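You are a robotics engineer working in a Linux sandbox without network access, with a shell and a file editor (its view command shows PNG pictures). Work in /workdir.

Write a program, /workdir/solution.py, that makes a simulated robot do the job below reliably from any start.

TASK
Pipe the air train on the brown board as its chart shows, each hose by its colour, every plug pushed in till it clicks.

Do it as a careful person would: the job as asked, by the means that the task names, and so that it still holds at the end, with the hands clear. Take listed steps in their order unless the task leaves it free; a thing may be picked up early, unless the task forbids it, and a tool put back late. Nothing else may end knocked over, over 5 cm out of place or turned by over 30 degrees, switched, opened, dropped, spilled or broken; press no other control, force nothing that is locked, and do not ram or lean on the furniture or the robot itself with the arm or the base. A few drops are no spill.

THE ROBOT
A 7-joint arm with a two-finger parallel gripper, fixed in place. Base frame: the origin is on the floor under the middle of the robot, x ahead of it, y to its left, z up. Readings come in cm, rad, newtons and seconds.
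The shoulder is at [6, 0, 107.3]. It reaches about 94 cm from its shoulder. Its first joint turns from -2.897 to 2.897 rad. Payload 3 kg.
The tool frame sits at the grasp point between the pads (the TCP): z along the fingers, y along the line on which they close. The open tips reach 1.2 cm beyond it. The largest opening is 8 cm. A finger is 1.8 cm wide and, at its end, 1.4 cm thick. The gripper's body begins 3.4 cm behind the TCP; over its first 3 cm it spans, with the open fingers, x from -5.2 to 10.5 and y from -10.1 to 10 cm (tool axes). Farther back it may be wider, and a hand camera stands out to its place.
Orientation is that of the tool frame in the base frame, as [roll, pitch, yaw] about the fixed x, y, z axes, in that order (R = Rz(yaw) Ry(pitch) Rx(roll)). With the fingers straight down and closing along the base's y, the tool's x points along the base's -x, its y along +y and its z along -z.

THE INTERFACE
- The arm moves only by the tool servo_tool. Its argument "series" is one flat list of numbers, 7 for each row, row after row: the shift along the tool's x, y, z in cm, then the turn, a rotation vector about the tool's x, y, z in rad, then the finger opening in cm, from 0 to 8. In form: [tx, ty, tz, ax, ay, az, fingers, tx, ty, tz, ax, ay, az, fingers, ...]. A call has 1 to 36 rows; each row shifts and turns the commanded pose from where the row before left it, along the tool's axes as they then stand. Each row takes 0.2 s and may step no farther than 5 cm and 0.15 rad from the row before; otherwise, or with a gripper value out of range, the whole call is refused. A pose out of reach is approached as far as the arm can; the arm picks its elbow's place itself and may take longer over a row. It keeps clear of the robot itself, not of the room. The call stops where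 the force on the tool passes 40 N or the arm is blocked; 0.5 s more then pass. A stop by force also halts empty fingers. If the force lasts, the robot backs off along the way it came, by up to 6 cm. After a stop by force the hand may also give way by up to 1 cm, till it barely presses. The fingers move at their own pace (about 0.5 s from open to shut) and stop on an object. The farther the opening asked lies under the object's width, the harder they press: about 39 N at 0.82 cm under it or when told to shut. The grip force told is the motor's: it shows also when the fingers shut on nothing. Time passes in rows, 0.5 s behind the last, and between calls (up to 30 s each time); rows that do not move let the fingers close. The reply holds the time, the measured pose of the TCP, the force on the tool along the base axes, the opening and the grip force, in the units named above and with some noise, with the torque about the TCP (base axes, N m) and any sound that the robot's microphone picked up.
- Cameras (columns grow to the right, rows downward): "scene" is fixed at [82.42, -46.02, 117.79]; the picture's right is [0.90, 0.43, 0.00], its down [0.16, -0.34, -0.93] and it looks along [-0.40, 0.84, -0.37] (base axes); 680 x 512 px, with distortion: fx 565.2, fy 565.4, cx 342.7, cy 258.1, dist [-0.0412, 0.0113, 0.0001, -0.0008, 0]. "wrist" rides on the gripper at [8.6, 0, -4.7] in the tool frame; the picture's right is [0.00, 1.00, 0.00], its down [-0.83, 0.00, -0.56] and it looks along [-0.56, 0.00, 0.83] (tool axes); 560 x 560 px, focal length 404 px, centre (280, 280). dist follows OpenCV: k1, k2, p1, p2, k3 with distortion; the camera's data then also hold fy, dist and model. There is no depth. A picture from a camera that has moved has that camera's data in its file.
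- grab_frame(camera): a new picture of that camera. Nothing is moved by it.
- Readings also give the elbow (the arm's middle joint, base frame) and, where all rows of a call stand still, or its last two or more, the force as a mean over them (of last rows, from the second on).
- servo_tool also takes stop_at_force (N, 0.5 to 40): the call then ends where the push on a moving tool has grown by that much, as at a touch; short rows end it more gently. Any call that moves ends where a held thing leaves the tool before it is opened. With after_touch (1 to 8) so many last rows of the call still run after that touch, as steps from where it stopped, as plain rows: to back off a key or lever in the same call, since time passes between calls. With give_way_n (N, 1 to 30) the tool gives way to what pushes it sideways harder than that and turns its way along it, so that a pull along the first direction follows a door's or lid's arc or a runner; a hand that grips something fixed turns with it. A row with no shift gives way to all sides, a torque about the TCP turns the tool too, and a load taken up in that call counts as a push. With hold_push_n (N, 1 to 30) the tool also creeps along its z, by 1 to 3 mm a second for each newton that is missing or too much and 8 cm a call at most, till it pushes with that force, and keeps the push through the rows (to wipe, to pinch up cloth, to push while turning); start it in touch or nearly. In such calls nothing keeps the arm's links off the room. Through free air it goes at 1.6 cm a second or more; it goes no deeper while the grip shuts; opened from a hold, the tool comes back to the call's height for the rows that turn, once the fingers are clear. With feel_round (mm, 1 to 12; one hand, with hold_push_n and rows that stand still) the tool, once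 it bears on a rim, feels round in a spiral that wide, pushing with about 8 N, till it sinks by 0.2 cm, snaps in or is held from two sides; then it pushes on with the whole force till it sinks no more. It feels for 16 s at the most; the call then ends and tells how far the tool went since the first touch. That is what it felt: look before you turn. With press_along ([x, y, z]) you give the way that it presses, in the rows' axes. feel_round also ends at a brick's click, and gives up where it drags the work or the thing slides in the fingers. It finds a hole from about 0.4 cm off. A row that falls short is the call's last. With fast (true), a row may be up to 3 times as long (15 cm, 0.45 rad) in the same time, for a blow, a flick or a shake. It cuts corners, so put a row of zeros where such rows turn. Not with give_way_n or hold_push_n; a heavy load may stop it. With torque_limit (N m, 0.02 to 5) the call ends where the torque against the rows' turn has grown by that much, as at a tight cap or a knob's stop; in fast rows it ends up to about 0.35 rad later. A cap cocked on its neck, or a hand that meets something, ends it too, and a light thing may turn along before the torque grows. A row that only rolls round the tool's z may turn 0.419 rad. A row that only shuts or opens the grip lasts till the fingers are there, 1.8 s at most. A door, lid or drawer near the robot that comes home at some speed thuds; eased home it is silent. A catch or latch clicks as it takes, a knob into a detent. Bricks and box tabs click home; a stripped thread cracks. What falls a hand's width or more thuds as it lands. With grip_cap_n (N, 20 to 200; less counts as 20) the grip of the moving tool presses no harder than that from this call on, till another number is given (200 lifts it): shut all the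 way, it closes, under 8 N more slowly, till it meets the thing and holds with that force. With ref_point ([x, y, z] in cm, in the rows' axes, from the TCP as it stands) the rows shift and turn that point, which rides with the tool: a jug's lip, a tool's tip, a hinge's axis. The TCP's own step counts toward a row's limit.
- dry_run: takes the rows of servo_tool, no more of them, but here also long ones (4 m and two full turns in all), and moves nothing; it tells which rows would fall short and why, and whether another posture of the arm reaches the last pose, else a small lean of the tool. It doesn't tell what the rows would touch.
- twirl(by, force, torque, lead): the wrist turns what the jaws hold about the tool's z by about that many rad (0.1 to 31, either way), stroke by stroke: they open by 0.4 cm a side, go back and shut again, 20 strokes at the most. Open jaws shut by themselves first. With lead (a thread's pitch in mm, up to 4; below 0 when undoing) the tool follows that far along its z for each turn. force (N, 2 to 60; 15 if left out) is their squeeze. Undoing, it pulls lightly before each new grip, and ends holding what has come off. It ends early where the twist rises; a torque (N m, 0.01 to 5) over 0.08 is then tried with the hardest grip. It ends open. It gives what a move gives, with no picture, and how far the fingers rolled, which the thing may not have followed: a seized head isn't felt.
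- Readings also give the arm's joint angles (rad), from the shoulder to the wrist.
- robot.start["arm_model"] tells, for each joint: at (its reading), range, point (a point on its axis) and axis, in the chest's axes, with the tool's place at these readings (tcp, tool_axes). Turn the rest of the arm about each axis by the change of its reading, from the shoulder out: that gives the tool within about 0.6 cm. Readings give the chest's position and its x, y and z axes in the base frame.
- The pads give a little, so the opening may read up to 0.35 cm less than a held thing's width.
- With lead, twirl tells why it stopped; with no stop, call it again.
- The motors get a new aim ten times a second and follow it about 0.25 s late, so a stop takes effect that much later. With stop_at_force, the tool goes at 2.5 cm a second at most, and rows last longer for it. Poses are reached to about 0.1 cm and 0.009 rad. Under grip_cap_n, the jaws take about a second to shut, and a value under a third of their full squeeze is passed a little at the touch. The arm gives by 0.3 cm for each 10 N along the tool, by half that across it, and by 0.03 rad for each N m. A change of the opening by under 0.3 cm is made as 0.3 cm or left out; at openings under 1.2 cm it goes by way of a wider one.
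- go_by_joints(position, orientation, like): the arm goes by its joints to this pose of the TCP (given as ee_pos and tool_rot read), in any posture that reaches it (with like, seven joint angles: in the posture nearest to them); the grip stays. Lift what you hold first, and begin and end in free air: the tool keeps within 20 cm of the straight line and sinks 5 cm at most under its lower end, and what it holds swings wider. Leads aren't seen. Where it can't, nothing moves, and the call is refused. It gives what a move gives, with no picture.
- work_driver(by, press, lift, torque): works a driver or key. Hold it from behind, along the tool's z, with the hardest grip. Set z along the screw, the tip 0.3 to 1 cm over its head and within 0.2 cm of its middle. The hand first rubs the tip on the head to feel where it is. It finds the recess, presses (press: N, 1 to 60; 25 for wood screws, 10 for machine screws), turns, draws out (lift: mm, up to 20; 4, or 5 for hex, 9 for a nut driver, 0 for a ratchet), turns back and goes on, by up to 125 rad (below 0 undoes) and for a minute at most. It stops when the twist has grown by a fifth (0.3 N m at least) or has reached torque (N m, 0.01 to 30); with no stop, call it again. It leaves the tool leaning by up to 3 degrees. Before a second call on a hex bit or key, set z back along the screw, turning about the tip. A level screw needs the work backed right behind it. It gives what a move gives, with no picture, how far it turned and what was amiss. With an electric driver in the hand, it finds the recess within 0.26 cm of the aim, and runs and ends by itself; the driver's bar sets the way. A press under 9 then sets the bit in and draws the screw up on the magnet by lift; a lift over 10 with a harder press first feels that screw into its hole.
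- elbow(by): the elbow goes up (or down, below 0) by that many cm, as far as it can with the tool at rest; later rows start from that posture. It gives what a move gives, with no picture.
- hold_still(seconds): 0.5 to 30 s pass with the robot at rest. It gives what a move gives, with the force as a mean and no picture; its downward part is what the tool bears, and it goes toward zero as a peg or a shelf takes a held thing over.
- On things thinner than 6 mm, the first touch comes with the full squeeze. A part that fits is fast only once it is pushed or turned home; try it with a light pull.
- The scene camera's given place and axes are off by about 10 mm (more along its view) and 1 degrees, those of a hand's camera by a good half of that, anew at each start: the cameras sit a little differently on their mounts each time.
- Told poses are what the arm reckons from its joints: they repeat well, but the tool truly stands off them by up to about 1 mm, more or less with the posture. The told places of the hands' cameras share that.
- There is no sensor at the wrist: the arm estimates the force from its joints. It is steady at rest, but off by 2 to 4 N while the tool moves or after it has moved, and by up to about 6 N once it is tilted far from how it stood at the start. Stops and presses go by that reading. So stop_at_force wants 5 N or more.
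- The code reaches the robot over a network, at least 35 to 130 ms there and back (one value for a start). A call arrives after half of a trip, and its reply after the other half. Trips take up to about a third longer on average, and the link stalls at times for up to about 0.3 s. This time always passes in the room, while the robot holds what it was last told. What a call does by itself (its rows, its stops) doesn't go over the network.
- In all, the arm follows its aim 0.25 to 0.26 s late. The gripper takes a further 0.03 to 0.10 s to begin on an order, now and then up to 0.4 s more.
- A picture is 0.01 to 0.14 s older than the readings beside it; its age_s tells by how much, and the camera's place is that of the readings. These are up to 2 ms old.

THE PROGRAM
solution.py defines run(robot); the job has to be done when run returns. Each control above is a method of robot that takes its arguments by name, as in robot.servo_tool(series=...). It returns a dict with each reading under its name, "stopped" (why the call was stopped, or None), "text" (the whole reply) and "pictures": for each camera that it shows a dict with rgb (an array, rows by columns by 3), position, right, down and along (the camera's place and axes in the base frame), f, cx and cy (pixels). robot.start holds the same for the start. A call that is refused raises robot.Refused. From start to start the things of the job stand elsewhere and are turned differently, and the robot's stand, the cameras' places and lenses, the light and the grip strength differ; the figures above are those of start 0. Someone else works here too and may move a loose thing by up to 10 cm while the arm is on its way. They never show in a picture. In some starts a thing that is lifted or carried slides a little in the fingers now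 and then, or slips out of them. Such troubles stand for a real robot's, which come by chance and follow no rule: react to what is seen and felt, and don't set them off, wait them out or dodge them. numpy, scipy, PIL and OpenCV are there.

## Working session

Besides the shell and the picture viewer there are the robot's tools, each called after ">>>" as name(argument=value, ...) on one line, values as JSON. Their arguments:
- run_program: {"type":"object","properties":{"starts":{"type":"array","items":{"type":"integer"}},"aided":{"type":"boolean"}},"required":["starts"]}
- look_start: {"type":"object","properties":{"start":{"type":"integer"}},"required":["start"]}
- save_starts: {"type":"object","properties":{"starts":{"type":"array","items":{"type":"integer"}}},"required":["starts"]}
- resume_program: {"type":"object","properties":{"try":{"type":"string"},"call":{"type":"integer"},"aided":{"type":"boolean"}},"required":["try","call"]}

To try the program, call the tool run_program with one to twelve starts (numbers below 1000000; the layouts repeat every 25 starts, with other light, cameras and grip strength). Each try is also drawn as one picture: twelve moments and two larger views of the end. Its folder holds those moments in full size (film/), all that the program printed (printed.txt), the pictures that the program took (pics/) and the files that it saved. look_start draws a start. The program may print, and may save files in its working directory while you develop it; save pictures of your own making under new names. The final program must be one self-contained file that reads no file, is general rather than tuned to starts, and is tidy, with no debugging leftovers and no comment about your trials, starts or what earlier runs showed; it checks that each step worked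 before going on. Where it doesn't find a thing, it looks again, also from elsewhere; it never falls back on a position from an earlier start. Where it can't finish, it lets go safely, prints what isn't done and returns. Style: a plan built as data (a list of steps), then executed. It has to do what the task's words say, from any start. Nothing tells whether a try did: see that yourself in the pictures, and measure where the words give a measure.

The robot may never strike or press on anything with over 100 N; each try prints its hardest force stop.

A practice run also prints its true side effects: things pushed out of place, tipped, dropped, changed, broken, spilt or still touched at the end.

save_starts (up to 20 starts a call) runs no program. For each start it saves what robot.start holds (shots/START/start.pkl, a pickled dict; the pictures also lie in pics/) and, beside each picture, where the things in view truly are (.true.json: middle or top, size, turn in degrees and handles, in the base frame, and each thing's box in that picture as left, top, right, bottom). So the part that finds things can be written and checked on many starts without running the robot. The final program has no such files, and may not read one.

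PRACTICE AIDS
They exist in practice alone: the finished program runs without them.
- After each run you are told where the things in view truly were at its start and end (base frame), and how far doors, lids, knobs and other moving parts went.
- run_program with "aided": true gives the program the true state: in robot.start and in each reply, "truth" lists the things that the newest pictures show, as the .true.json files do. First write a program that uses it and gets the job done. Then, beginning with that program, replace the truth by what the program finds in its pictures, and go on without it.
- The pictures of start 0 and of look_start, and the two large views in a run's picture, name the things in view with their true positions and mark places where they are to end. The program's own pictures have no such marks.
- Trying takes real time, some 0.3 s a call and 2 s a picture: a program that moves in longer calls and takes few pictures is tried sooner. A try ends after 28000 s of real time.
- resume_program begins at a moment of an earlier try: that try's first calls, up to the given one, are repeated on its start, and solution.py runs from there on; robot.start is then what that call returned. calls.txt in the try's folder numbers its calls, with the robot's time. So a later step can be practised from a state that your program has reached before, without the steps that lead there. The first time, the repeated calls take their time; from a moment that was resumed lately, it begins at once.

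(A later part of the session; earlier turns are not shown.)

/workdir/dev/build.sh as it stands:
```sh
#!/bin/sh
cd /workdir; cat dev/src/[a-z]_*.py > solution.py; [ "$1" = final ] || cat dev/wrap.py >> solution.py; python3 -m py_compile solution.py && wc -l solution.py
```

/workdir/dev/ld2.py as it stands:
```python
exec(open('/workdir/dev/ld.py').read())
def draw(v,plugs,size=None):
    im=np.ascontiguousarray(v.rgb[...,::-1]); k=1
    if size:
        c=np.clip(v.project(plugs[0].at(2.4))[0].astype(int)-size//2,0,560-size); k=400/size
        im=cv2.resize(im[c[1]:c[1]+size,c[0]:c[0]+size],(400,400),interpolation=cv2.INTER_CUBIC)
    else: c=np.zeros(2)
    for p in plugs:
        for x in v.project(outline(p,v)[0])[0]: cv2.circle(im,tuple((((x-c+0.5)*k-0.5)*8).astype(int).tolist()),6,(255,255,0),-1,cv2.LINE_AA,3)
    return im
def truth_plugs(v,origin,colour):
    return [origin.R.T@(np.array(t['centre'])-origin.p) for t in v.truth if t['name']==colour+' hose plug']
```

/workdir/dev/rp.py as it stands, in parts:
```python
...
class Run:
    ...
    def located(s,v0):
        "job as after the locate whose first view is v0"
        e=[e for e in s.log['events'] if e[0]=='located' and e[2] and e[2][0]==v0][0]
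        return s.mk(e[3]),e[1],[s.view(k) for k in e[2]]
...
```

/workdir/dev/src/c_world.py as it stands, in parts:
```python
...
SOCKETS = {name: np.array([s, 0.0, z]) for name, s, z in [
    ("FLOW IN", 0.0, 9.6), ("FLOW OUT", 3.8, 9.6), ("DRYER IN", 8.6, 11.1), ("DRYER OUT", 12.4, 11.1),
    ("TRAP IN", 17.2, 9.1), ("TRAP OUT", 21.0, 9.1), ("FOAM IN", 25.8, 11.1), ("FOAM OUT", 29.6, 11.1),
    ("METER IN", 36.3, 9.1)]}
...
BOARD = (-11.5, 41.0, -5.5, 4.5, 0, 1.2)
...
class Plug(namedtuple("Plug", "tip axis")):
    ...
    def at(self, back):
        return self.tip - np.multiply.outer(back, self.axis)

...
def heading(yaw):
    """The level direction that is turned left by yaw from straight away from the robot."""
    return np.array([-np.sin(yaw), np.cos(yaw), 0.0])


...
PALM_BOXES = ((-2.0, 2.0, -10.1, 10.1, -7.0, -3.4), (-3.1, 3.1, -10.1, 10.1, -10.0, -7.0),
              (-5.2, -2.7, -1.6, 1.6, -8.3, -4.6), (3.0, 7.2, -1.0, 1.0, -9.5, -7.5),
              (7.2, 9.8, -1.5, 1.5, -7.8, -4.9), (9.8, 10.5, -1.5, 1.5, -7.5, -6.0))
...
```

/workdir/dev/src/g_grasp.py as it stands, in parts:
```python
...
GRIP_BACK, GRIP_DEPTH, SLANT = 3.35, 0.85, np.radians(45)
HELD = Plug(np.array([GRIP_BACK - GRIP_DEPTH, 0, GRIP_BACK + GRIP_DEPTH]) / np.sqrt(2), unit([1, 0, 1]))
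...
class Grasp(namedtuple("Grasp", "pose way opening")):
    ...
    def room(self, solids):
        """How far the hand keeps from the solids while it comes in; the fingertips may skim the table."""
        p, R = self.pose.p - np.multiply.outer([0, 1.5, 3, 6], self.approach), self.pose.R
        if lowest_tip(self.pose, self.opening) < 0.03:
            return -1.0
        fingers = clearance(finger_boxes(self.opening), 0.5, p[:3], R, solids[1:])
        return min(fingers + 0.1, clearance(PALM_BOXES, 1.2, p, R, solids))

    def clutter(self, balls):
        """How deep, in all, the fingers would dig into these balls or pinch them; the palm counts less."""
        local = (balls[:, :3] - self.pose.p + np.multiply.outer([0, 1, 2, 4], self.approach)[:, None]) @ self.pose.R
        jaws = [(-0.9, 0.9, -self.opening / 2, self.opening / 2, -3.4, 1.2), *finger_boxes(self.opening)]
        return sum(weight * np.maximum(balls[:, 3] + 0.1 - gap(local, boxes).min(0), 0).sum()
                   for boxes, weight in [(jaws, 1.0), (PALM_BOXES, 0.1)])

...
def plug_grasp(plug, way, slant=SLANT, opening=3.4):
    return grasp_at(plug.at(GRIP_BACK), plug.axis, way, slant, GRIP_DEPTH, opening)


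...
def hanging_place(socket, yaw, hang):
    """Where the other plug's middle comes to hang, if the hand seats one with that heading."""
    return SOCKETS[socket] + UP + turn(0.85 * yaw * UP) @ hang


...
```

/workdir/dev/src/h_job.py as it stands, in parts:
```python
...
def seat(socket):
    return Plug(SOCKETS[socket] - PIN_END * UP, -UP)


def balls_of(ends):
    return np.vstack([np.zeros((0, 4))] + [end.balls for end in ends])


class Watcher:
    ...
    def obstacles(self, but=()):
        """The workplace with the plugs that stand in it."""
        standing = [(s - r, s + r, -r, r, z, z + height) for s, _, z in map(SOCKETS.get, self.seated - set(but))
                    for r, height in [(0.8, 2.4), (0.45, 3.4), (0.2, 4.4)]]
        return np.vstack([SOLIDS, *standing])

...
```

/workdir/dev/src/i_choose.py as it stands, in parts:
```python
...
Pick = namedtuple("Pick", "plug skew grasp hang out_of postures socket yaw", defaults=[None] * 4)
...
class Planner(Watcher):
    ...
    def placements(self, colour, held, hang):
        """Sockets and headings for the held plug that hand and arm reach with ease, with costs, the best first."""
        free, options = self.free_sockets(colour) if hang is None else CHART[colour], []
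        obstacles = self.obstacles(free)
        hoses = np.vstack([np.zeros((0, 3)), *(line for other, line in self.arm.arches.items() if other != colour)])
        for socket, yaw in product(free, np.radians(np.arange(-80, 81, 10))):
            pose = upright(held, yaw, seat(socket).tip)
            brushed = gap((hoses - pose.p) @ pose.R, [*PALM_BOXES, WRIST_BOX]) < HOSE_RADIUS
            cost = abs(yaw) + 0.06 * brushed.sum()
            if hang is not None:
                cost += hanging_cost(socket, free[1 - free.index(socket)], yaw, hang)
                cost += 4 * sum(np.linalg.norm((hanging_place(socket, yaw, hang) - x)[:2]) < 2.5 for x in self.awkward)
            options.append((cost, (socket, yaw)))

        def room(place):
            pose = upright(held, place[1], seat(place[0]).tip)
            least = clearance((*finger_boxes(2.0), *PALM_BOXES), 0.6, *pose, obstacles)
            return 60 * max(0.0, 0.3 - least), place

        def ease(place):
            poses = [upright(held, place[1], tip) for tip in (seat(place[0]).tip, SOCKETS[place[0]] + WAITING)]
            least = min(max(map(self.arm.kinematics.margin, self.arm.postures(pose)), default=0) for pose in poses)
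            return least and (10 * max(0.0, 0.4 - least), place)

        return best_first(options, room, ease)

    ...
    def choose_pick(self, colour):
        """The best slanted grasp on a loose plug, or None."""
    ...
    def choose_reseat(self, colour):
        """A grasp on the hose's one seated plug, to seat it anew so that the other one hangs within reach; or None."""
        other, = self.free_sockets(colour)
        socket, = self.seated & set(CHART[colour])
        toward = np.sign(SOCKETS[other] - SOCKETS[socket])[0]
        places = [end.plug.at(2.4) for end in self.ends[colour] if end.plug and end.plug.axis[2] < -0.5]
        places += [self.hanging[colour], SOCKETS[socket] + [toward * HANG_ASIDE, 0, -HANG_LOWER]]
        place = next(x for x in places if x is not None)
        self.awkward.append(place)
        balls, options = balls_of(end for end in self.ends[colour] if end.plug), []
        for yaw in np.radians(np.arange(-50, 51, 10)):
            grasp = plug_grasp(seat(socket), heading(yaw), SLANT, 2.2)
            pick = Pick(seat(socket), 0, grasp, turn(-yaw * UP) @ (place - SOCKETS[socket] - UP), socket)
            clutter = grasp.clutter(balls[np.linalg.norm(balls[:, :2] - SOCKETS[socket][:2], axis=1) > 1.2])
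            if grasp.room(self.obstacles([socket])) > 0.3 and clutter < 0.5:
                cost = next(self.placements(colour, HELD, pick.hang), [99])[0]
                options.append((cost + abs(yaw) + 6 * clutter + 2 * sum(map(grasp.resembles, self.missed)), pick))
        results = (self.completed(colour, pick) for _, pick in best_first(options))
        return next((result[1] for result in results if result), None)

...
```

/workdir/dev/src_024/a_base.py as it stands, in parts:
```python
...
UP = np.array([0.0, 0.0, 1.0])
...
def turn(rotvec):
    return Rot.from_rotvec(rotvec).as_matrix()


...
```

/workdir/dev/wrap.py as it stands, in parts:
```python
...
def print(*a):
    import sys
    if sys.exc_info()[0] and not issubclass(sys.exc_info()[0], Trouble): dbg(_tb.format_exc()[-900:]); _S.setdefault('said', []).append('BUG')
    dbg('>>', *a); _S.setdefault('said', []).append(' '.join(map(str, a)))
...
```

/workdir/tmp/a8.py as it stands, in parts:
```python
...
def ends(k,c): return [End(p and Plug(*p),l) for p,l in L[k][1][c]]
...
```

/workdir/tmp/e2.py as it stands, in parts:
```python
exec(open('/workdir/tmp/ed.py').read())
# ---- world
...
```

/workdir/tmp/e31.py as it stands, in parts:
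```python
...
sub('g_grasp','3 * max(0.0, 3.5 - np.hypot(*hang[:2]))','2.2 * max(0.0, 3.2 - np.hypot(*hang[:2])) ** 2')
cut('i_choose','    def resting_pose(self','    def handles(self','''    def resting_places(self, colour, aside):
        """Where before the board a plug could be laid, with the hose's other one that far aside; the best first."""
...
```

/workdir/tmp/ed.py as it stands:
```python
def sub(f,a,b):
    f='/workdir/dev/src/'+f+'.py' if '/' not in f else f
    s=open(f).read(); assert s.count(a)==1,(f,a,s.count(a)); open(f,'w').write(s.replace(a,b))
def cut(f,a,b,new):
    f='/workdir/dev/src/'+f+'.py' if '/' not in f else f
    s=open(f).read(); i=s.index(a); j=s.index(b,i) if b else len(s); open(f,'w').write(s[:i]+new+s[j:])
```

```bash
        """Sets the pin on the hole, feels for that within wide (mm) if need be, and pushes. True if it clicks."""
        arm, face = self.arm, SOCKETS[socket]

        def entered():
            return held.moved(arm.pose).tip[2] < face[2] - 0.3

        for _ in range(2):
            arm.line([upright(held, yaw, face + 0.3 * UP)], step=0.5)
        arm.sounds = ""
        arm.line([upright(held, yaw, face - 0.7 * UP)], step=0.12, stop_at_force=8)
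        clicked = not entered() and self.press([REST] * 4, 13)
        if not clicked and not entered():
            clicked = self.press([REST] * 4, 12, feel_round=wide)
            arm.line([upright(held, yaw, held.moved(arm.pose).tip)])
        if clicked or not entered():
            return clicked
        clicked, tilt = self.press([REST] * 6, 24), np.zeros(3)
        for pitch, roll in ROCKING:
            rock = np.radians(pitch * np.array([0, 1, 0]) + roll * np.cross(held.axis, [0, 1, 0])) - tilt
            count, tilt = int(np.ceil(np.linalg.norm(rock) / 0.012)), tilt + rock
            rows = [np.r_[0, 0, 0, rock / count]] * count + [REST] * 2
            clicked = clicked or self.press(rows, 27, ref_point=held.at(0.6).tolist())
        return clicked

    def push_home(self, colour, held, socket, yaw):
        """Brings the pin over the hole and pushes till the plug clicks; where it doesn't, lifts it and looks again."""
        arm, face = self.arm, SOCKETS[socket]
        if not arm.line([upright(held, yaw, face + shift) for shift in ([0, -4, 1.5], [0, 0, 1.2])], step=1.0):
            raise Trouble(f"the way to {socket} was blocked ({arm.reading['stopped']})")
        for attempt, wide in enumerate((4, 4, 7, 9)):
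            held = self.in_hand(colour, held, wary=not attempt)
            if self.try_socket(held, socket, yaw, wide):
                return
            arm.line([upright(held, yaw, held.moved(arm.pose).tip), upright(held, yaw, face + 1.4 * UP)], step=0.4)
        raise Trouble(f"the {colour} plug doesn't click in {socket}")

    def plug_in(self, colour):
        """Takes one plug of the hose and seats it."""
        pick, views = self.prepare(colour)
        socket, yaw = pick.socket, pick.yaw
        self.push_home(colour, self.take(colour, pick, views), socket, yaw)
        self.note_in(colour, socket, None if pick.hang is None else hanging_place(socket, yaw, pick.hang))
        self.let_go(2.1, heading(yaw) - 0.4 * UP)
        print(f"{colour} plug clicked into {socket}")

''')
sub('j_work','[self.way_back[:-2]], hose="any")','[self.way_back[:-2]], hose=self.holding)')
sub('j_work','Job.pipe, (colour,), 5)','Job.pipe, (colour,), 7)')
sub('j_work','''        for _ in range(4):
            if self.free_sockets(colour):''','''        for _ in range(5):
            if self.free_sockets(colour):''')
# wrapper
W='/workdir/dev/wrap.py'
sub(W,"picks={c: (p.socket, p.yaw, p.hang) for c, p in job.picks.items()}","tried={c: list(x) for c, x in job.tried.items()}")
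sub(W,"_wrap(Job, 'unplug', lambda s, r, a, t: dbg(' laid down', s.arm.pose.p), lambda s, a: dbg(' UNPLUG'))","_wrap(Job, 'choose_reseat', lambda s, r, a, t: dbg(' RESEAT', s.awkward[-1], r and (r.out_of, r.grasp.way, r.hang, r.socket, '%.0f' % np.degrees(r.yaw), hanging_place(r.socket, r.yaw, r.hang)), '%.0fs' % t))")
sub(W,"'by', r[2][-1].p - r[1].pose.p, 'turn %.0f' % np.degrees(Rot.from_matrix(r[2][-1].R @ r[1].pose.R.T).as_rotvec()[2]), 'top %.0f' % max(x.p[2] for x in r[2])","'by', r[3][-1].p - r[1].pose.p, 'turn %.0f' % np.degrees(Rot.from_matrix(r[3][-1].R @ r[1].pose.R.T).as_rotvec()[2]), 'top %.0f' % max(x.p[2] for x in r[3])")
cut(W,"def _ih(","_wrap(Job, 'in_hand'","""_fh = fit_held
def fit_held(v, e):
    r = _fh(v, e); _S['fit'] = (r[0].moved(inverse(v.tool)), r[1]); return r
def _ih(s, r, a, t):
    _LOG['events'].append(('held', a[0], len(_LOG['views']) - 1, tuple(a[1]), tuple(r)))
    d = r.tip - a[1].tip; th = lambda p: np.degrees(np.arctan2(p.axis[2], p.axis[0]))
    if (np.linalg.norm(d) > 0.25 or abs(th(r) - th(a[1])) > 1.5 or _S['fit'][1] < 28) and s.arm.pose.p[2] > 11: dbg('   held change', d, 'th %.1f>%.1f (%.1f) sharp %.0f' % (th(a[1]), th(r), th(_S['fit'][0]), _S['fit'][1]), 'w', s.arm.width)
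""")
sub(W,"    if r: dbg(' pick'","    if not r and t > 8: dbg(' no pick %.0fs' % t)\n    if r: dbg(' pick'")
for f in ('/workdir/dev/rp.py','/workdir/dev/resume.py'):
    sub(f,"j.picks={p[0]:Pick(None,0,None,*p) for c,p in st.get('picks',{}).items()}; j.arm.arches=dict(st['arches'])","j.tried.update(st.get('tried',{})); j.arm.arches={'black':PUMP_OUTLET+[[-1,0,3],[-3,0,4]],**st['arches']}")
T='/workdir/tmp/t5.py'
sub(T,"j.choose_pick(c,4.6)","j.choose_pick(c)")
sub(T,"(e.hang[0],x[0],x[1],np.degrees(x[2]))","(e.hang[0],x[0],x[1][0],np.degrees(x[1][1]))")
sub(T,"[j.placement(c,HELD,e.hang)]","[next(j.placements(c,HELD,e.hang))]")
sub(T,"j.choose_move(c,[])","j.choose_move(c)")
s=open(T).read().replace('r[2][-1]','r[3][-1]').replace('in r[2])','in r[3])').replace("    print('start',k","    j.arm.arches['black']=PUMP_OUTLET+[[-1,0,3],[-3,0,4]]\n    print('start',k"); open(T,'w').write(s)
E
python tmp/e3.py && dev/build.sh && (timeout 550 python tmp/t5.py 0 1 2 3 4 5 6 > tmp/o1.txt 2>&1 &  timeout 550 python tmp/t5.py 7 8 9 10 11 12 13 14 > tmp/o2.txt 2>&1; wait); cat tmp/o1.txt tmp/o2.txt
```

```text
1913 solution.py
start 0 [ 14.94 -56.32  33.23]
   red +6:5.4 FOAM IN -50 -6:1.3 FOAM IN 50 | skew 0 way [-0.   0.1 -1. ] slant 45 open 3.4 FOAM IN 50 hang [-6.4  0.  -5.6] 0.8s
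   yellow -6:1.4 FOAM OUT 50 +6:8.5 FOAM OUT 0 | skew 8 way [-0.   0.1 -1. ] slant 45 open 3.4 FOAM OUT 50 hang [-6.3  0.  -5.7] 0.8s
   green -3:4.6 METER IN 50 +5:3.4 METER IN 0 | skew -24 way [-0.  0. -1.] slant 45 open 3.4 METER IN 0 hang [ 4.9  0.  -4. ] 1.2s
   blue +6:7.9 DRYER OUT -20 -7:1.9 DRYER OUT 50 | MOVE -7 arc 2 [51.  6.] by [  4. -14.] turn 12 top 6 0.6+3.0s
start 1 [ 15.12 -56.31  33.27]
   red +6:5.3 FOAM IN -50 -8:0.9 FOAM IN 50 | skew -24 way [-0.   0.1 -1. ] slant 45 open 3.4 FOAM IN -40 hang [ 5.8  0.  -6.5] 1.8s
   yellow -2:7.0 FOAM OUT 50 +8:11.0 FOAM OUT 0 | skew 24 way [-0.   0.1 -1. ] slant 45 open 3.4 FOAM OUT 50 hang [-2.2  0.  -4. ] 1.0s
   green -6:4.0 METER IN 50 +7:6.4 METER IN 0 | skew 0 way [-0.1  0.1 -1. ] slant 45 open 3.4 METER IN 50 hang [-5.9  0.  -5.3] 0.6s
   blue -6:2.3 DRYER OUT 50 +6:8.2 DRYER OUT -20 | skew 0 way [-0. -0. -1.] slant 45 open 3.4 DRYER OUT 50 hang [-6.2  0.  -5.7] 0.7s
start 2 [  5.12 -56.43  33.15]
   red +6:3.7 FOAM IN -50 -7:1.1 FOAM IN 50 | skew 0 way [ 0. -0. -1.] slant 45 open 3.4 FOAM IN -50 hang [ 5.8  0.  -6.3] 0.8s
   yellow -6:1.5 FOAM OUT 50 +6:7.9 FOAM OUT 0 | skew 0 way [ 0.  0. -1.] slant 45 open 3.4 FOAM OUT 50 hang [-6.2  0.  -5.9] 0.8s
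   green +8:7.1 METER IN 0 +1:18.5 METER IN 0 | skew 0 way [-0.1 -0.  -1. ] slant 35 open 3.4 METER IN 0 hang [  8.2   0.  -11.7] 1.2s
   blue -6:2.1 DRYER OUT 50 | MOVE -6 arc -2 [50. -3.] by [ -7. -12.] turn -68 top 35 0.4+5.0s
start 3 [ 30.03 -61.28  33.29]
   red +6:6.7 FOAM IN -30 -7:1.0 FOAM IN 50 | skew -24 way [ 0.   0.1 -1. ] slant 45 open 3.4 FOAM IN 50 hang [-6.7  0.  -5.9] 1.0s
   yellow -6:1.5 FOAM OUT 50 +6:8.8 FOAM OUT 0 | skew 0 way [-0.1  0.1 -1. ] slant 45 open 3.4 FOAM OUT 50 hang [-6.2  0.  -5.5] 0.8s
   green +6:5.8 METER IN 0 -6:4.0 METER IN 50 | skew 0 way [ 0. -0. -1.] slant 45 open 3.4 METER IN 50 hang [-6.2  0.  -5.9] 0.5s
   blue +6:7.9 DRYER OUT -10 -6:2.2 DRYER OUT 50 | MOVE -6 arc -2 [50. -2.] by [  7. -10.] turn 6 top 6 0.6+2.5s
start 4 [ 15.03 -51.57  33.26]
   red -7:1.3 FOAM IN 50 +4:5.0 FOAM IN -40 | skew -8 way [ 0.   0.1 -1. ] slant 45 open 2.4 FOAM IN -40 hang [ 4.3  0.  -5.4] 1.1s
   yellow -5:2.3 FOAM OUT 50 +6:9.5 FOAM OUT 0 | skew 16 way [ 0.   0.1 -1. ] slant 45 open 3.4 FOAM OUT 50 hang [-5.1  0.  -4.9] 0.9s
   green -2:10.5 METER IN 50 +5:4.1 METER IN 0 | MOVE +5 arc 10 [57. -4.] by [-51. -11.] turn 139 top 30 0.5+5.4s
   blue +6:7.0 DRYER OUT -20 -6:3.3 DRYER OUT 50 | skew 0 way [ 0.  0. -1.] slant 45 open 3.4 DRYER OUT 50 hang [-6.  0. -5.] 0.9s
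start 5 [ 10.1  -61.46  33.32]
   red +6:3.9 FOAM IN -50 -6:1.3 FOAM IN 50 | skew -8 way [ 0.   0.1 -1. ] slant 45 open 3.4 FOAM IN 50 hang [-6.4  0.  -5.9] 0.8s
   yellow -6:1.5 FOAM OUT 50 +6:8.6 FOAM OUT 0 | skew 0 way [-0.1  0.  -1. ] slant 40 open 3.4 FOAM OUT 50 hang [-6.1  0.  -5.3] 2.0s
   green +6:6.1 METER IN 0 -6:4.2 METER IN 50 | skew -24 way [-0.  0. -1.] slant 40 open 3.4 METER IN 50 hang [-6.1  0.  -5.9] 0.4s
   blue +6:6.0 DRYER OUT -50 -6:2.4 DRYER OUT 50 | MOVE +6 arc 39 [49. -1.] by [  9. -12.] turn 6 top 6 0.7+4.0s
start 6 [  5.03 -56.3   33.29]
   red -6:1.3 FOAM IN 50 +6:4.1 FOAM IN -50 | skew -8 way [ 0.   0.1 -1. ] slant 45 open 3.4 FOAM IN 50 hang [-6.3  0.  -5.6] 0.8s
   yellow +1:16.3 FOAM OUT 0 +8:11.2 FOAM OUT 0 | MOVE +8 arc 18 [ 47. -12.] by [12. -4.] turn -6 top 5 0.7+1.3s
   green +6:5.8 METER IN 0 -6:3.7 METER IN 50 | skew 0 way [-0.1 -0.  -1. ] slant 40 open 3.4 METER IN 50 hang [-6.1  0.  -5.2] 0.6s
   blue -0:24.3 DRYER OUT 0 +8:7.5 DRYER OUT -40 | MOVE +8 arc -2 [44. -8.] by [ 9. -5.] turn 18 top 5 0.7+1.8s
Traceback (most recent call last):
  File "/workdir/tmp/t5.py", line 7, in <module>
    o,H=L[k]
        ~^^^
KeyError: 7
```

```bash
cd /workdir && grep -B1 UNPLUG runs/024_*/dbg.txt runs/022_*/dbg.txt | grep located | cut -c1-200
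```

```text
runs/024_start11/dbg.txt-[ 201 #119 v27] located red [24, 25, 26] (([30.4, -3.0, 5.6], [-0.16, 0.16, -0.97]), 14, np.False_) err [0.1]
runs/024_start11/dbg.txt-[ 409 #244 v45] located red [42, 43, 44] (([21.3, -3.5, 5.5], [0.33, 0.3, -0.89]), 38, np.False_) err [0.2]
runs/024_start11/dbg.txt-[ 529 #316 v55] located red [52, 53, 54] (([20.8, -3.9, 6.0], [0.41, 0.06, -0.91]), 38, np.False_) err [0.1]
runs/024_start11/dbg.txt-[ 646 #387 v65] located red [62, 63, 64] (([-0.7, -3.8, 3.7], [0.3, 0.34, -0.89]), 14, np.False_) err [0.2]
runs/024_start11/dbg.txt-[ 690 #412 v68] located red [65, 66, 67] (([-0.6, -3.9, 3.8], [0.29, 0.34, -0.89]), 14, np.False_) err [0.2]
runs/024_start11/dbg.txt-[ 737 #438 v71] located red [68, 69, 70] (([-0.6, -3.9, 3.8], [0.29, 0.34, -0.89]), 14, np.False_) err [0.2]
runs/024_start11/dbg.txt-[ 781 #462 v74] located red [71, 72, 73] (([-0.7, -3.9, 3.8], [0.3, 0.34, -0.89]), 14, np.False_) err [0.2]
runs/024_start11/dbg.txt-[1021 #607 v96] located yellow [93, 94, 95] (([26.0, -3.9, 9.1], [-0.15, -0.19, 0.97]), 13, np.False_) err [1.0] truth [[29.6, 0.1, 12.1], [26.1, -3.6, 8.1]]
runs/024_start11/dbg.txt-[1135 #679 v106] located yellow [103, 104, 105] (([26.2, -3.8, 8.5], [-0.2, -0.25, 0.95]), 12, np.False_) err [0.4] truth [[29.6, 0.1, 12.1], [26.3, -3.6, 8.1]]
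runs/024_start11/dbg.txt-[1255 #751 v116] located yellow [113, 114, 115] (([13.8, -2.9, 6.2], [0.2, 0.19, -0.96]), 12, np.False_) err [0.1]
runs/024_start11/dbg.txt-[1606 #975 v149] located green [146, 147, 148] (([41.6, -8.1, 1.0], [0.64, -0.75, 0.17]), 38, [-8.5, -12.0]) err [1.7] truth [[42.3, -9.1, 2.2], [36.3, 0.0, 10.4]]
runs/024_start11/dbg.txt-[2341 #1464 v253] located blue [250, 251, 252] (None, 45, None) err [] truth [[12.3, 0.1, 12.1], [7.0, -0.2, 6.2]]
runs/024_start11/dbg.txt-[2855 #1829 v335] located red [332, 333, 334] (None, 53, None) err [] truth [[3.9, 0.1, 11.0], [13.8, -16.5, 2.1]]
runs/024_start11/dbg.txt-[3020 #1941 v354] located yellow [351, 352, 353] (([33.0, -6.4, 2.6], [0.12, 0.35, -0.93]), 16, np.False_) err [0.2]
runs/024_start11/dbg.txt-[3061 #1965 v357] located yellow [354, 355, 356] (([33.5, -4.1, 3.2], [0.43, 0.32, -0.84]), 16, np.False_) err [0.1]
runs/024_start11/dbg.txt-[3102 #1989 v360] located yellow [357, 358, 359] (([32.1, -1.9, 3.2], [0.31, 0.47, -0.82]), 17, np.False_) err [0.0]
runs/024_start14/dbg.txt-[ 452 #306 v59] located green [56, 57, 58] (([31.1, -3.0, 3.6], [0.23, 0.16, -0.96]), 38, np.False_) err [0.1]
runs/024_start8/dbg.txt-[ 748 #484 v89] located blue [86, 87, 88] (None, 75, None) err [] truth [[7.8, -3.1, 5.9], [12.2, 0.1, 12.1]]
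runs/024_start8/dbg.txt-[ 830 #538 v101] located blue [98, 99, 100] (None, 47, None) err [] truth [[7.8, -3.1, 5.9], [12.2, 0.1, 12.1]]
runs/024_start8/dbg.txt-[ 997 #643 v120] located blue [117, 118, 119] (None, 75, None) err [] truth [[6.9, 1.0, 6.6], [12.3, 0.1, 12.1]]
runs/022_start10/dbg.txt-[ 728 #508 v91] located blue [88, 89, 90] (([7.1, -2.7, 6.1], [0.21, 0.16, -0.97]), 38, np.False_) err [0.0]
runs/022_start10/dbg.txt-[ 871 #599 v107] located blue [104, 105, 106] (([7.8, -2.5, 5.9], [0.41, 0.12, -0.91]), 38, np.False_) err [0.1]
runs/022_start10/dbg.txt-[1147 #773 v133] located blue [130, 131, 132] (([6.5, -2.7, 3.3], [0.47, 0.21, -0.85]), 38, np.False_) err [0.1]
runs/022_start10/dbg.txt-[1300 #864 v143] located blue [140, 141, 142] (([16.6, -2.6, 3.2], [-0.47, 0.29, -0.83]), 38, np.False_) err [0.2]
runs/022_start10/dbg.txt-[1328 #880 v146] located blue [143, 144, 145] (([16.6, -2.7, 3.2], [-0.49, 0.26, -0.83]), 38, np.False_) err [0.1]
runs/022_start10/dbg.txt-[1575 #1023 v169] located blue [166, 167, 168] (None, 47, None) err [] truth [[12.4, -0.1, 12.2], [15.1, -1.8, 2.2]]
runs/022_start10/dbg.txt-[2004 #1311 v214] located green [211, 212, 213] (None, 75, None) err [] truth [[36.3, -0.1, 10.1], [21.1, -0.0, 10.2]]
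runs/022_start4/dbg.txt-[ 923 #574 v108] located green [105, 106, 107] (([33.6, 6.2, 2.1], [-0.21, -0.28, -0.94]), 38, np.False_) err [0.3]
runs/022_start4/dbg.txt-[1353 #850 v151] located red [148, 149, 150] (([3.6, 0.1, 9.9], [-0.14, 0.03, -0.99]), 19, np.False_) err [1.4] truth [[25.7, -0.2, 12.1], [3.9, -0.2, 11.2]]
```

```bash
cd /workdir && cat > tmp/r1.py <<'E'
exec(open('/workdir/dev/rp.py').read())
np.set_printoptions(precision=1,suppress=True,linewidth=200)
for run,vs in [('024_start11',[24,42,52,62,113,351,357]),('024_start14',[56]),('024_start8',[86,117]),('022_start10',[88,130,140]),('022_start4',[105])]:
    R=Run(run)
    for v0 in vs:
        j,c,views=R.located(v0); j.awkward=[]
        if not j.ends[c] or not j.ends[c][0].plug:
            s,_,z=j.hanging[c] if j.hanging[c] is not None else (0,0,0)
        t=time.time(); r=j.choose_pick(c); t1=time.time()-t
        if r: print(run,v0,c,'PICK',r.plug.at(2.4),r.grasp.way,r.socket,'%.0f'%np.degrees(r.yaw),'room %.2f'%r.grasp.room(j.obstacles()),'%.1fs'%t1); continue
        t=time.time(); r=j.choose_reseat(c)
        print(run,v0,c,'RESEAT',j.awkward[-1],r and (r.out_of,r.grasp.way,r.hang,r.socket,round(np.degrees(r.yaw)),hanging_place(r.socket,r.yaw,r.hang)),'%.1f+%.1fs'%(t1,time.time()-t))
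E
python tmp/r1.py
```

```text
024_start11 24 red RESEAT [30.4 -3.   5.6] ('FOAM IN', array([0.2, 1. , 0. ]), array([ 5.1, -2.1, -6.5]), 'FOAM IN', -50, array([28.1, -5. ,  5.6])) 1.2+1.4s
024_start11 42 red RESEAT [21.3 -3.5  5.5] ('FOAM IN', array([-0.5,  0.9,  0. ]), array([-5.7, -0.8, -6.6]), 'FOAM IN', 0, array([20.1, -0.8,  5.5])) 0.5+0.7s
024_start11 52 red RESEAT [20.8 -3.9  6. ] ('FOAM IN', array([-0.2,  1. ,  0. ]), array([-5.6, -2.9, -6.1]), 'FOAM IN', 50, array([23.6, -6. ,  6. ])) 0.4+1.1s
024_start11 62 red RESEAT [-0.7 -3.8  3.7] ('FLOW OUT', array([0.3, 0.9, 0. ]), array([-2.9, -5.1, -6.9]), 'FOAM IN', 10, array([23.7, -5.5,  5.2])) 1.0+1.3s
024_start11 113 yellow RESEAT [13.8 -2.9  6.2] ('TRAP IN', array([-0.3,  0.9,  0. ]), array([-4.2, -1.5, -3.9]), 'FOAM OUT', 50, array([27.5, -4. ,  8.2])) 1.0+0.7s
024_start11 351 yellow RESEAT [33.  -6.4  2.6] ('FOAM OUT', array([-0.6,  0.8,  0. ]), array([-1.5, -7.1, -9.5]), 'FOAM OUT', 0, array([28.1, -7.1,  2.6])) 0.8+2.1s
024_start11 357 yellow RESEAT [32.1 -1.9  3.2] None 0.9+0.0s
024_start14 56 green RESEAT [31.1 -3.   3.6] ('METER IN', array([-0.2,  1. ,  0. ]), array([-5.7, -2.1, -6.5]), 'METER IN', 50, array([33.5, -5.3,  3.6])) 1.1+0.7s
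024_start8 86 blue RESEAT [ 8.7 -3.4  5.5] ('DRYER OUT', array([0.3, 0.9, 0. ]), array([-2.3, -4.4, -6.6]), 'DRYER OUT', 20, array([11.5, -4.9,  5.5])) 0.0+1.8s
024_start8 117 blue RESEAT [ 6.  -3.1  2.8] ('DRYER OUT', array([0.3, 0.9, 0. ]), array([-5. , -5.1, -9.3]), 'DRYER OUT', 10, array([ 8.2, -5.8,  2.8])) 0.0+1.3s
022_start10 88 blue PICK [ 7.1 -2.7  6.1] [-0.   1.   0.2] FLOW IN -10 room 0.24 0.6s
022_start10 130 blue RESEAT [ 6.5 -2.7  3.3] ('DRYER OUT', array([0., 1., 0.]), array([-5.9, -2.7, -8.8]), 'DRYER OUT', 30, array([ 8.2, -5. ,  3.3])) 1.0+0.7s
022_start10 140 blue RESEAT [16.6 -2.6  3.2] ('DRYER OUT', array([0., 1., 0.]), array([ 4.2, -2.6, -8.9]), 'FLOW IN', -10, array([ 3.8, -3.2,  1.7])) 1.2+2.2s
022_start4 105 green RESEAT [33.6  6.2  2.1] ('METER IN', array([-0.5,  0.9,  0. ]), array([ 0.7,  6.7, -8. ]), 'METER IN', 10, array([36. ,  6.8,  2.1])) 0.6+0.9s
```

```bash
cd /workdir && cat > tmp/e4.py <<'E'
exec(open('/workdir/tmp/ed.py').read())
sub('g_grasp','''    def clutter(self, balls):''','''    def clutter(self, balls, palm=0.1):''')
sub('g_grasp','(PALM_BOXES, 0.1)]','(PALM_BOXES, palm)]')
sub('i_choose','''                cost += 4 * sum(np.linalg.norm((hanging_place(socket, yaw, hang) - x)[:2]) < 2.5 for x in self.awkward)
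''','''                s, d, _ = hanging_place(socket, yaw, hang)
                cost += 3 * sum(abs(s - x[0]) < 2.5 and d > x[1] - 1.2 for x in self.awkward)
''')
cut('i_choose','        place = next(x for x in places','        results = (','''        places = [x for x in places if x is not None]
        self.awkward.append(places[0])
        # A plug that is caught behind the units doesn't show how it would hang if it were free.
        place = next(x for x in places if x[1] < 0.5 or x[0] > BOARD[1] or x is places[-1])
        balls, options = balls_of(end for end in self.ends[colour] if end.plug), []
        balls = balls[np.linalg.norm(balls[:, :2] - SOCKETS[socket][:2], axis=1) > 1.2]
        for yaw in np.radians(np.arange(-50, 51, 10)):
            grasp = plug_grasp(seat(socket), heading(yaw), SLANT, 2.2)
            pick = Pick(seat(socket), 0, grasp, turn(-yaw * UP) @ (place - SOCKETS[socket] - UP), socket)
            if grasp.room(self.obstacles([socket])) > 0.3:
                cost = abs(yaw) + 6 * grasp.clutter(balls, palm=0.02) + 2 * sum(map(grasp.resembles, self.missed))
                options.append((cost + next(self.placements(colour, HELD, pick.hang), [99])[0], pick))
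''')
E
python tmp/e4.py && dev/build.sh && python tmp/r1.py
```

```text
1916 solution.py
024_start11 24 red RESEAT [30.4 -3.   5.6] ('FOAM IN', array([-0.3,  0.9,  0. ]), array([ 3.3, -4.4, -6.5]), 'FOAM IN', -40, array([26.1, -5.5,  5.6])) 1.2+2.5s
024_start11 42 red RESEAT [21.3 -3.5  5.5] ('FOAM IN', array([-0.3,  0.9,  0. ]), array([-5.4, -1.8, -6.6]), 'FOAM IN', 50, array([23. , -5. ,  5.5])) 0.5+1.6s
024_start11 52 red RESEAT [20.8 -3.9  6. ] ('FOAM IN', array([0., 1., 0.]), array([-5. , -3.9, -6.1]), 'FOAM IN', 20, array([22.1, -5.2,  6. ])) 0.4+1.2s
024_start11 62 red RESEAT [-0.7 -3.8  3.7] ('FLOW OUT', array([0.3, 0.9, 0. ]), array([-2.9, -5.1, -6.9]), 'FOAM IN', 10, array([23.7, -5.5,  5.2])) 1.0+0.8s
024_start11 113 yellow RESEAT [13.8 -2.9  6.2] ('TRAP IN', array([-0.2,  1. ,  0. ]), array([-3.9, -2.2, -3.9]), 'FOAM OUT', 50, array([28.2, -4.3,  8.2])) 1.0+0.5s
024_start11 351 yellow RESEAT [33.  -6.4  2.6] ('FOAM OUT', array([-0.6,  0.8,  0. ]), array([-1.5, -7.1, -9.5]), 'FOAM OUT', 0, array([28.1, -7.1,  2.6])) 0.8+2.2s
024_start11 357 yellow RESEAT [32.1 -1.9  3.2] ('FOAM OUT', array([-0.8,  0.6,  0. ]), array([ 0.2, -3.1, -8.9]), 'FOAM OUT', 0, array([29.8, -3.1,  3.2])) 0.9+2.3s
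024_start14 56 green RESEAT [31.1 -3.   3.6] ('METER IN', array([-0.2,  1. ,  0. ]), array([-5.7, -2.1, -6.5]), 'METER IN', 50, array([33.5, -5.3,  3.6])) 1.1+0.8s
024_start8 86 blue RESEAT [ 8.7 -3.4  5.5] ('DRYER OUT', array([0.3, 0.9, 0. ]), array([-2.3, -4.4, -6.6]), 'DRYER OUT', 10, array([10.8, -4.7,  5.5])) 0.0+1.2s
024_start8 117 blue RESEAT [ 6.  -3.1  2.8] ('DRYER OUT', array([0.2, 1. , 0. ]), array([-5.8, -4.1, -9.3]), 'DRYER OUT', 10, array([ 7.3, -4.9,  2.8])) 0.0+1.1s
022_start10 88 blue PICK [ 7.1 -2.7  6.1] [-0.   1.   0.2] FLOW IN -10 room 0.24 0.6s
022_start10 130 blue RESEAT [ 6.5 -2.7  3.3] ('DRYER OUT', array([0.2, 1. , 0. ]), array([-5.3, -3.7, -8.8]), 'DRYER OUT', 20, array([ 8.4, -5.1,  3.3])) 0.9+1.5s
022_start10 140 blue RESEAT [16.6 -2.6  3.2] ('DRYER OUT', array([-0.3,  0.9,  0. ]), array([ 3.1, -3.9, -8.9]), 'FLOW IN', -10, array([ 2.4, -4.3,  1.7])) 1.2+3.2s
022_start4 105 green RESEAT [33.6  6.2  2.1] ('METER IN', array([-0.8,  0.6,  0. ]), array([  5.5,  -6.5, -12. ]), 'METER IN', 0, array([41.8, -6.5, -1.9])) 0.6+1.9s
```

>>> run_program(starts=[8,14,0,2,3,4], aided=true)

```text
start 8: the program ran to its end; ended at 780 s after 547 calls; force stops 0; side effects: none; picture: runs/026_start8/film.png
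truly, at the start (base frame, cm): blue air hose middle [60.2, 15.4, 74.5]; blue hose plug middle [48.4, 14.6, 74.8], turned 12.0 degrees; blue hose plug middle [50.0, 12.1, 74.8], turned 5.0 degrees; red air hose middle [20.0, 43.9, 74.4]; red hose plug middle [30.8, 39.1, 74.7], turned 48.0 degrees; red hose plug middle [27.4, 35.6, 74.7], turned 47.0 degrees; yellow air hose middle [47.5, 23.6, 74.4]; yellow hose plug middle [37.7, 30.3, 74.7], turned -143.0 degrees; yellow hose plug middle [41.6, 33.1, 74.7], turned -144.0 degrees; green air hose middle [70.1, 11.8, 74.4]; green hose plug middle [67.6, 0.5, 74.7], turned -32.0 degrees; green hose plug middle [65.8, 1.9, 74.7], turned -20.0 degrees; black air hose middle [21.4, 64.3, 76.9]; black hose plug middle [7.1, 61.5, 74.7], turned -65.0 degrees
truly, at the end (base frame, cm): blue air hose middle [39.7, 46.4, 96.3]; blue hose plug middle [35.3, 50.5, 84.6], turned -89.0 degrees; blue hose plug middle [43.9, 41.7, 86.2], turned -86.0 degrees; red air hose middle [47.2, 41.5, 94.7]; red hose plug middle [53.5, 32.3, 86.2], turned 97.0 degrees; red hose plug middle [38.0, 47.8, 84.6], turned 76.0 degrees; yellow air hose middle [51.3, 35.1, 96.0]; yellow hose plug middle [56.1, 29.6, 86.1], turned 91.0 degrees; yellow hose plug middle [47.4, 38.3, 84.2], turned 89.0 degrees; green air hose middle [55.6, 32.0, 94.2]; green hose plug middle [60.9, 24.8, 84.1], turned 94.0 degrees; green hose plug middle [50.0, 35.6, 84.1], turned 80.0 degrees; black air hose middle [33.2, 52.3, 93.0]; black hose plug middle [41.3, 44.4, 86.1], turned 47.0 degrees
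all nine plugs are in

start 14: the program ran to its end; ended at 805 s after 579 calls; force stops 0; side effects: none; picture: runs/026_start14/film.png
truly, at the start (base frame, cm): blue air hose middle [67.8, 23.3, 74.7]; blue hose plug middle [62.4, 12.7, 74.8], turned 142.0 degrees; blue hose plug middle [58.8, 16.7, 74.8], turned 139.0 degrees; red air hose middle [20.7, 40.4, 74.4]; red hose plug middle [32.0, 36.7, 74.7], turned 54.0 degrees; red hose plug middle [28.9, 32.9, 74.7], turned 53.0 degrees; yellow air hose middle [45.5, 24.3, 74.4]; yellow hose plug middle [34.5, 28.8, 74.7], turned -130.0 degrees; yellow hose plug middle [37.8, 32.3, 74.7], turned -131.0 degrees; green air hose middle [75.9, 27.9, 74.5]; green hose plug middle [77.6, 15.9, 74.7], turned -16.0 degrees; green hose plug middle [70.9, 17.8, 74.8], turned 77.0 degrees; black air hose middle [18.2, 66.6, 76.9]; black hose plug middle [6.4, 60.3, 74.7], turned -53.0 degrees
truly, at the end (base frame, cm): blue air hose middle [35.7, 49.4, 96.3]; blue hose plug middle [31.7, 54.0, 84.6], turned -89.0 degrees; blue hose plug middle [40.4, 45.3, 86.1], turned -84.0 degrees; red air hose middle [43.3, 45.1, 94.7]; red hose plug middle [49.9, 35.8, 86.2], turned 96.0 degrees; red hose plug middle [34.4, 51.3, 84.6], turned 89.0 degrees; yellow air hose middle [47.8, 38.6, 95.9]; yellow hose plug middle [52.6, 33.1, 86.1], turned 94.0 degrees; yellow hose plug middle [43.9, 41.9, 84.1], turned 84.0 degrees; green air hose middle [52.1, 35.0, 94.5]; green hose plug middle [57.3, 28.4, 84.1], turned 126.0 degrees; green hose plug middle [46.6, 39.1, 84.1], turned 83.0 degrees; black air hose middle [28.7, 55.4, 92.8]; black hose plug middle [37.7, 48.0, 86.1], turned 46.0 degrees
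all nine plugs are in

start 0: the program ran to its end; ended at 893 s after 667 calls; force stops 0; side effects: none; picture: runs/026_start0/film.png
truly, at the start (base frame, cm): blue air hose middle [80.5, 24.2, 74.5]; blue hose plug middle [71.1, 16.7, 74.8], turned 25.0 degrees; blue hose plug middle [69.5, 22.2, 74.7], turned -93.0 degrees; red air hose middle [25.3, 37.2, 74.4]; red hose plug middle [35.7, 31.5, 74.7], turned 43.0 degrees; red hose plug middle [32.0, 28.3, 74.7], turned 42.0 degrees; yellow air hose middle [50.7, 21.1, 74.4]; yellow hose plug middle [39.4, 24.6, 74.7], turned -125.0 degrees; yellow hose plug middle [42.4, 28.4, 74.7], turned -127.0 degrees; green air hose middle [73.0, 17.6, 75.2]; green hose plug middle [72.5, 6.1, 74.8], turned -1.0 degrees; green hose plug middle [68.9, 8.0, 74.9], turned -17.0 degrees; black air hose middle [23.8, 64.0, 76.9]; black hose plug middle [12.1, 59.5, 74.7], turned -55.0 degrees
truly, at the end (base frame, cm): blue air hose middle [39.3, 48.2, 94.7]; blue hose plug middle [43.9, 41.8, 86.2], turned 89.0 degrees; blue hose plug middle [35.3, 50.4, 84.6], turned 31.0 degrees; red air hose middle [47.1, 41.5, 94.8]; red hose plug middle [53.5, 32.3, 86.2], turned 93.0 degrees; red hose plug middle [37.9, 47.8, 84.6], turned 79.0 degrees; yellow air hose middle [51.3, 35.0, 96.0]; yellow hose plug middle [56.1, 29.6, 86.1], turned 90.0 degrees; yellow hose plug middle [47.4, 38.3, 84.2], turned 89.0 degrees; green air hose middle [55.7, 31.7, 93.4]; green hose plug middle [60.8, 24.9, 84.1], turned -133.0 degrees; green hose plug middle [50.0, 35.6, 84.2], turned 163.0 degrees; black air hose middle [34.9, 52.9, 92.4]; black hose plug middle [41.3, 44.4, 86.1], turned 49.0 degrees
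pipe the blue hose: the blue plug doesn't sit right in the fingers | pipe the blue hose: the blue plug doesn't sit right in the fingers | all nine plugs are in

start 2: the program ran to its end; ended at 687 s after 510 calls; force stops 0; side effects: none; picture: runs/026_start2/film.png
truly, at the start (base frame, cm): blue air hose middle [84.5, 12.9, 74.4]; blue hose plug middle [74.7, 6.1, 74.7], turned -93.0 degrees; blue hose plug middle [73.5, 10.9, 74.7], turned -73.0 degrees; red air hose middle [29.4, 37.3, 74.4]; red hose plug middle [39.1, 30.6, 74.7], turned 37.0 degrees; red hose plug middle [35.1, 27.8, 74.7], turned 36.0 degrees; yellow air hose middle [52.2, 18.8, 74.4]; yellow hose plug middle [40.6, 21.1, 74.7], turned -120.0 degrees; yellow hose plug middle [43.2, 25.2, 74.7], turned -121.0 degrees; green air hose middle [73.9, 7.6, 75.2]; green hose plug middle [69.1, -1.9, 74.7], turned -41.0 degrees; green hose plug middle [65.0, 0.5, 74.7], turned -28.0 degrees; black air hose middle [29.3, 58.9, 77.0]; black hose plug middle [15.4, 59.0, 74.7], turned -58.0 degrees
truly, at the end (base frame, cm): blue air hose middle [47.3, 40.1, 96.2]; blue hose plug middle [51.0, 34.7, 86.1], turned 11.0 degrees; blue hose plug middle [42.3, 43.4, 84.6], turned 25.0 degrees; red air hose middle [53.7, 33.8, 94.5]; red hose plug middle [45.0, 40.7, 84.6], turned -9.0 degrees; red hose plug middle [60.5, 25.2, 86.1], turned -6.0 degrees; yellow air hose middle [58.1, 27.8, 95.9]; yellow hose plug middle [63.2, 22.5, 86.1], turned 93.0 degrees; yellow hose plug middle [54.4, 31.2, 84.1], turned 100.0 degrees; green air hose middle [61.8, 22.4, 93.2]; green hose plug middle [57.2, 28.5, 84.1], turned 28.0 degrees; green hose plug middle [67.9, 17.8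, 84.1], turned 41.0 degrees; black air hose middle [42.0, 45.9, 92.6]; black hose plug middle [48.3, 37.4, 86.1], turned 48.0 degrees
all nine plugs are in

start 3: the program ran to its end; ended at 738 s after 529 calls; force stops 0; side effects: none; picture: runs/026_start3/film.png
truly, at the start (base frame, cm): blue air hose middle [65.6, 38.8, 74.4]; blue hose plug middle [62.1, 27.5, 74.7], turned -35.0 degrees; blue hose plug middle [58.3, 30.4, 74.7], turned -37.0 degrees; red air hose middle [14.6, 56.4, 74.4]; red hose plug middle [25.5, 51.7, 74.7], turned 49.0 degrees; red hose plug middle [22.2, 48.2, 74.7], turned 48.0 degrees; yellow air hose middle [41.3, 31.8, 74.4]; yellow hose plug middle [31.4, 38.4, 74.7], turned -142.0 degrees; yellow hose plug middle [35.4, 41.2, 74.7], turned -143.0 degrees; green air hose middle [65.7, 25.7, 74.4]; green hose plug middle [59.7, 15.5, 74.7], turned -49.0 degrees; green hose plug middle [56.6, 19.3, 74.7], turned -50.0 degrees; black air hose middle [14.8, 77.1, 76.9]; black hose plug middle [2.7, 70.7, 74.7], turned -57.0 degrees
truly, at the end (base frame, cm): blue air hose middle [31.9, 61.2, 96.2]; blue hose plug middle [36.9, 55.9, 86.1], turned 93.0 degrees; blue hose plug middle [28.1, 64.6, 84.6], turned 90.0 degrees; red air hose middle [40.1, 55.9, 94.6]; red hose plug middle [46.4, 46.4, 86.2], turned 98.0 degrees; red hose plug middle [30.9, 61.9, 84.6], turned 91.0 degrees; yellow air hose middle [44.3, 49.3, 95.9]; yellow hose plug middle [49.1, 43.7, 86.1], turned 93.0 degrees; yellow hose plug middle [40.4, 52.5, 84.2], turned 93.0 degrees; green air hose middle [48.3, 44.7, 94.4]; green hose plug middle [53.8, 39.0, 84.1], turned 94.0 degrees; green hose plug middle [43.0, 49.7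, 84.2], turned 76.0 degrees; black air hose middle [24.1, 65.5, 92.4]; black hose plug middle [34.2, 58.6, 86.1], turned 45.0 degrees
all nine plugs are in

start 4: the program ran to its end; ended at 1141 s after 797 calls; force stops 1, the hardest at 40 N; side effects: none; picture: runs/026_start4/film.png
truly, at the start (base frame, cm): blue air hose middle [66.5, 9.2, 74.6]; blue hose plug middle [56.6, 2.5, 74.8], turned -49.0 degrees; blue hose plug middle [55.7, 7.5, 74.8], turned -68.0 degrees; red air hose middle [21.4, 43.4, 74.4]; red hose plug middle [28.2, 33.5, 74.7], turned 5.0 degrees; red hose plug middle [23.4, 32.7, 74.7], turned 10.0 degrees; yellow air hose middle [44.5, 21.1, 74.4]; yellow hose plug middle [33.5, 25.2, 74.7], turned -129.0 degrees; yellow hose plug middle [36.5, 29.0, 74.7], turned -133.0 degrees; green air hose middle [70.6, 2.4, 75.0]; green hose plug middle [68.4, -8.6, 75.0], turned 154.0 degrees; green hose plug middle [66.6, -7.6, 74.8], turned 159.0 degrees; black air hose middle [18.2, 59.2, 76.9]; black hose plug middle [5.2, 53.3, 74.7], turned -68.0 degrees
truly, at the end (base frame, cm): blue air hose middle [37.5, 44.9, 95.1]; blue hose plug middle [40.4, 38.2, 86.1], turned 145.0 degrees; blue hose plug middle [31.7, 47.0, 84.6], turned 39.0 degrees; red air hose middle [43.7, 37.7, 94.2]; red hose plug middle [34.4, 44.2, 84.6], turned -12.0 degrees; red hose plug middle [49.9, 28.8, 86.2], turned -2.0 degrees; yellow air hose middle [48.3, 31.8, 95.9]; yellow hose plug middle [52.6, 26.1, 86.1], turned 94.0 degrees; yellow hose plug middle [43.9, 34.8, 84.2], turned 97.0 degrees; green air hose middle [51.8, 27.3, 93.7]; green hose plug middle [57.3, 21.3, 84.1], turned -133.0 degrees; green hose plug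 middle [46.6, 32.1, 84.1], turned -179.0 degrees; black air hose middle [26.5, 46.9, 91.4]; black hose plug middle [37.7, 40.9, 86.1], turned 48.0 degrees
pipe the blue hose: the blue plug doesn't sit right in the fingers | all nine plugs are in
```

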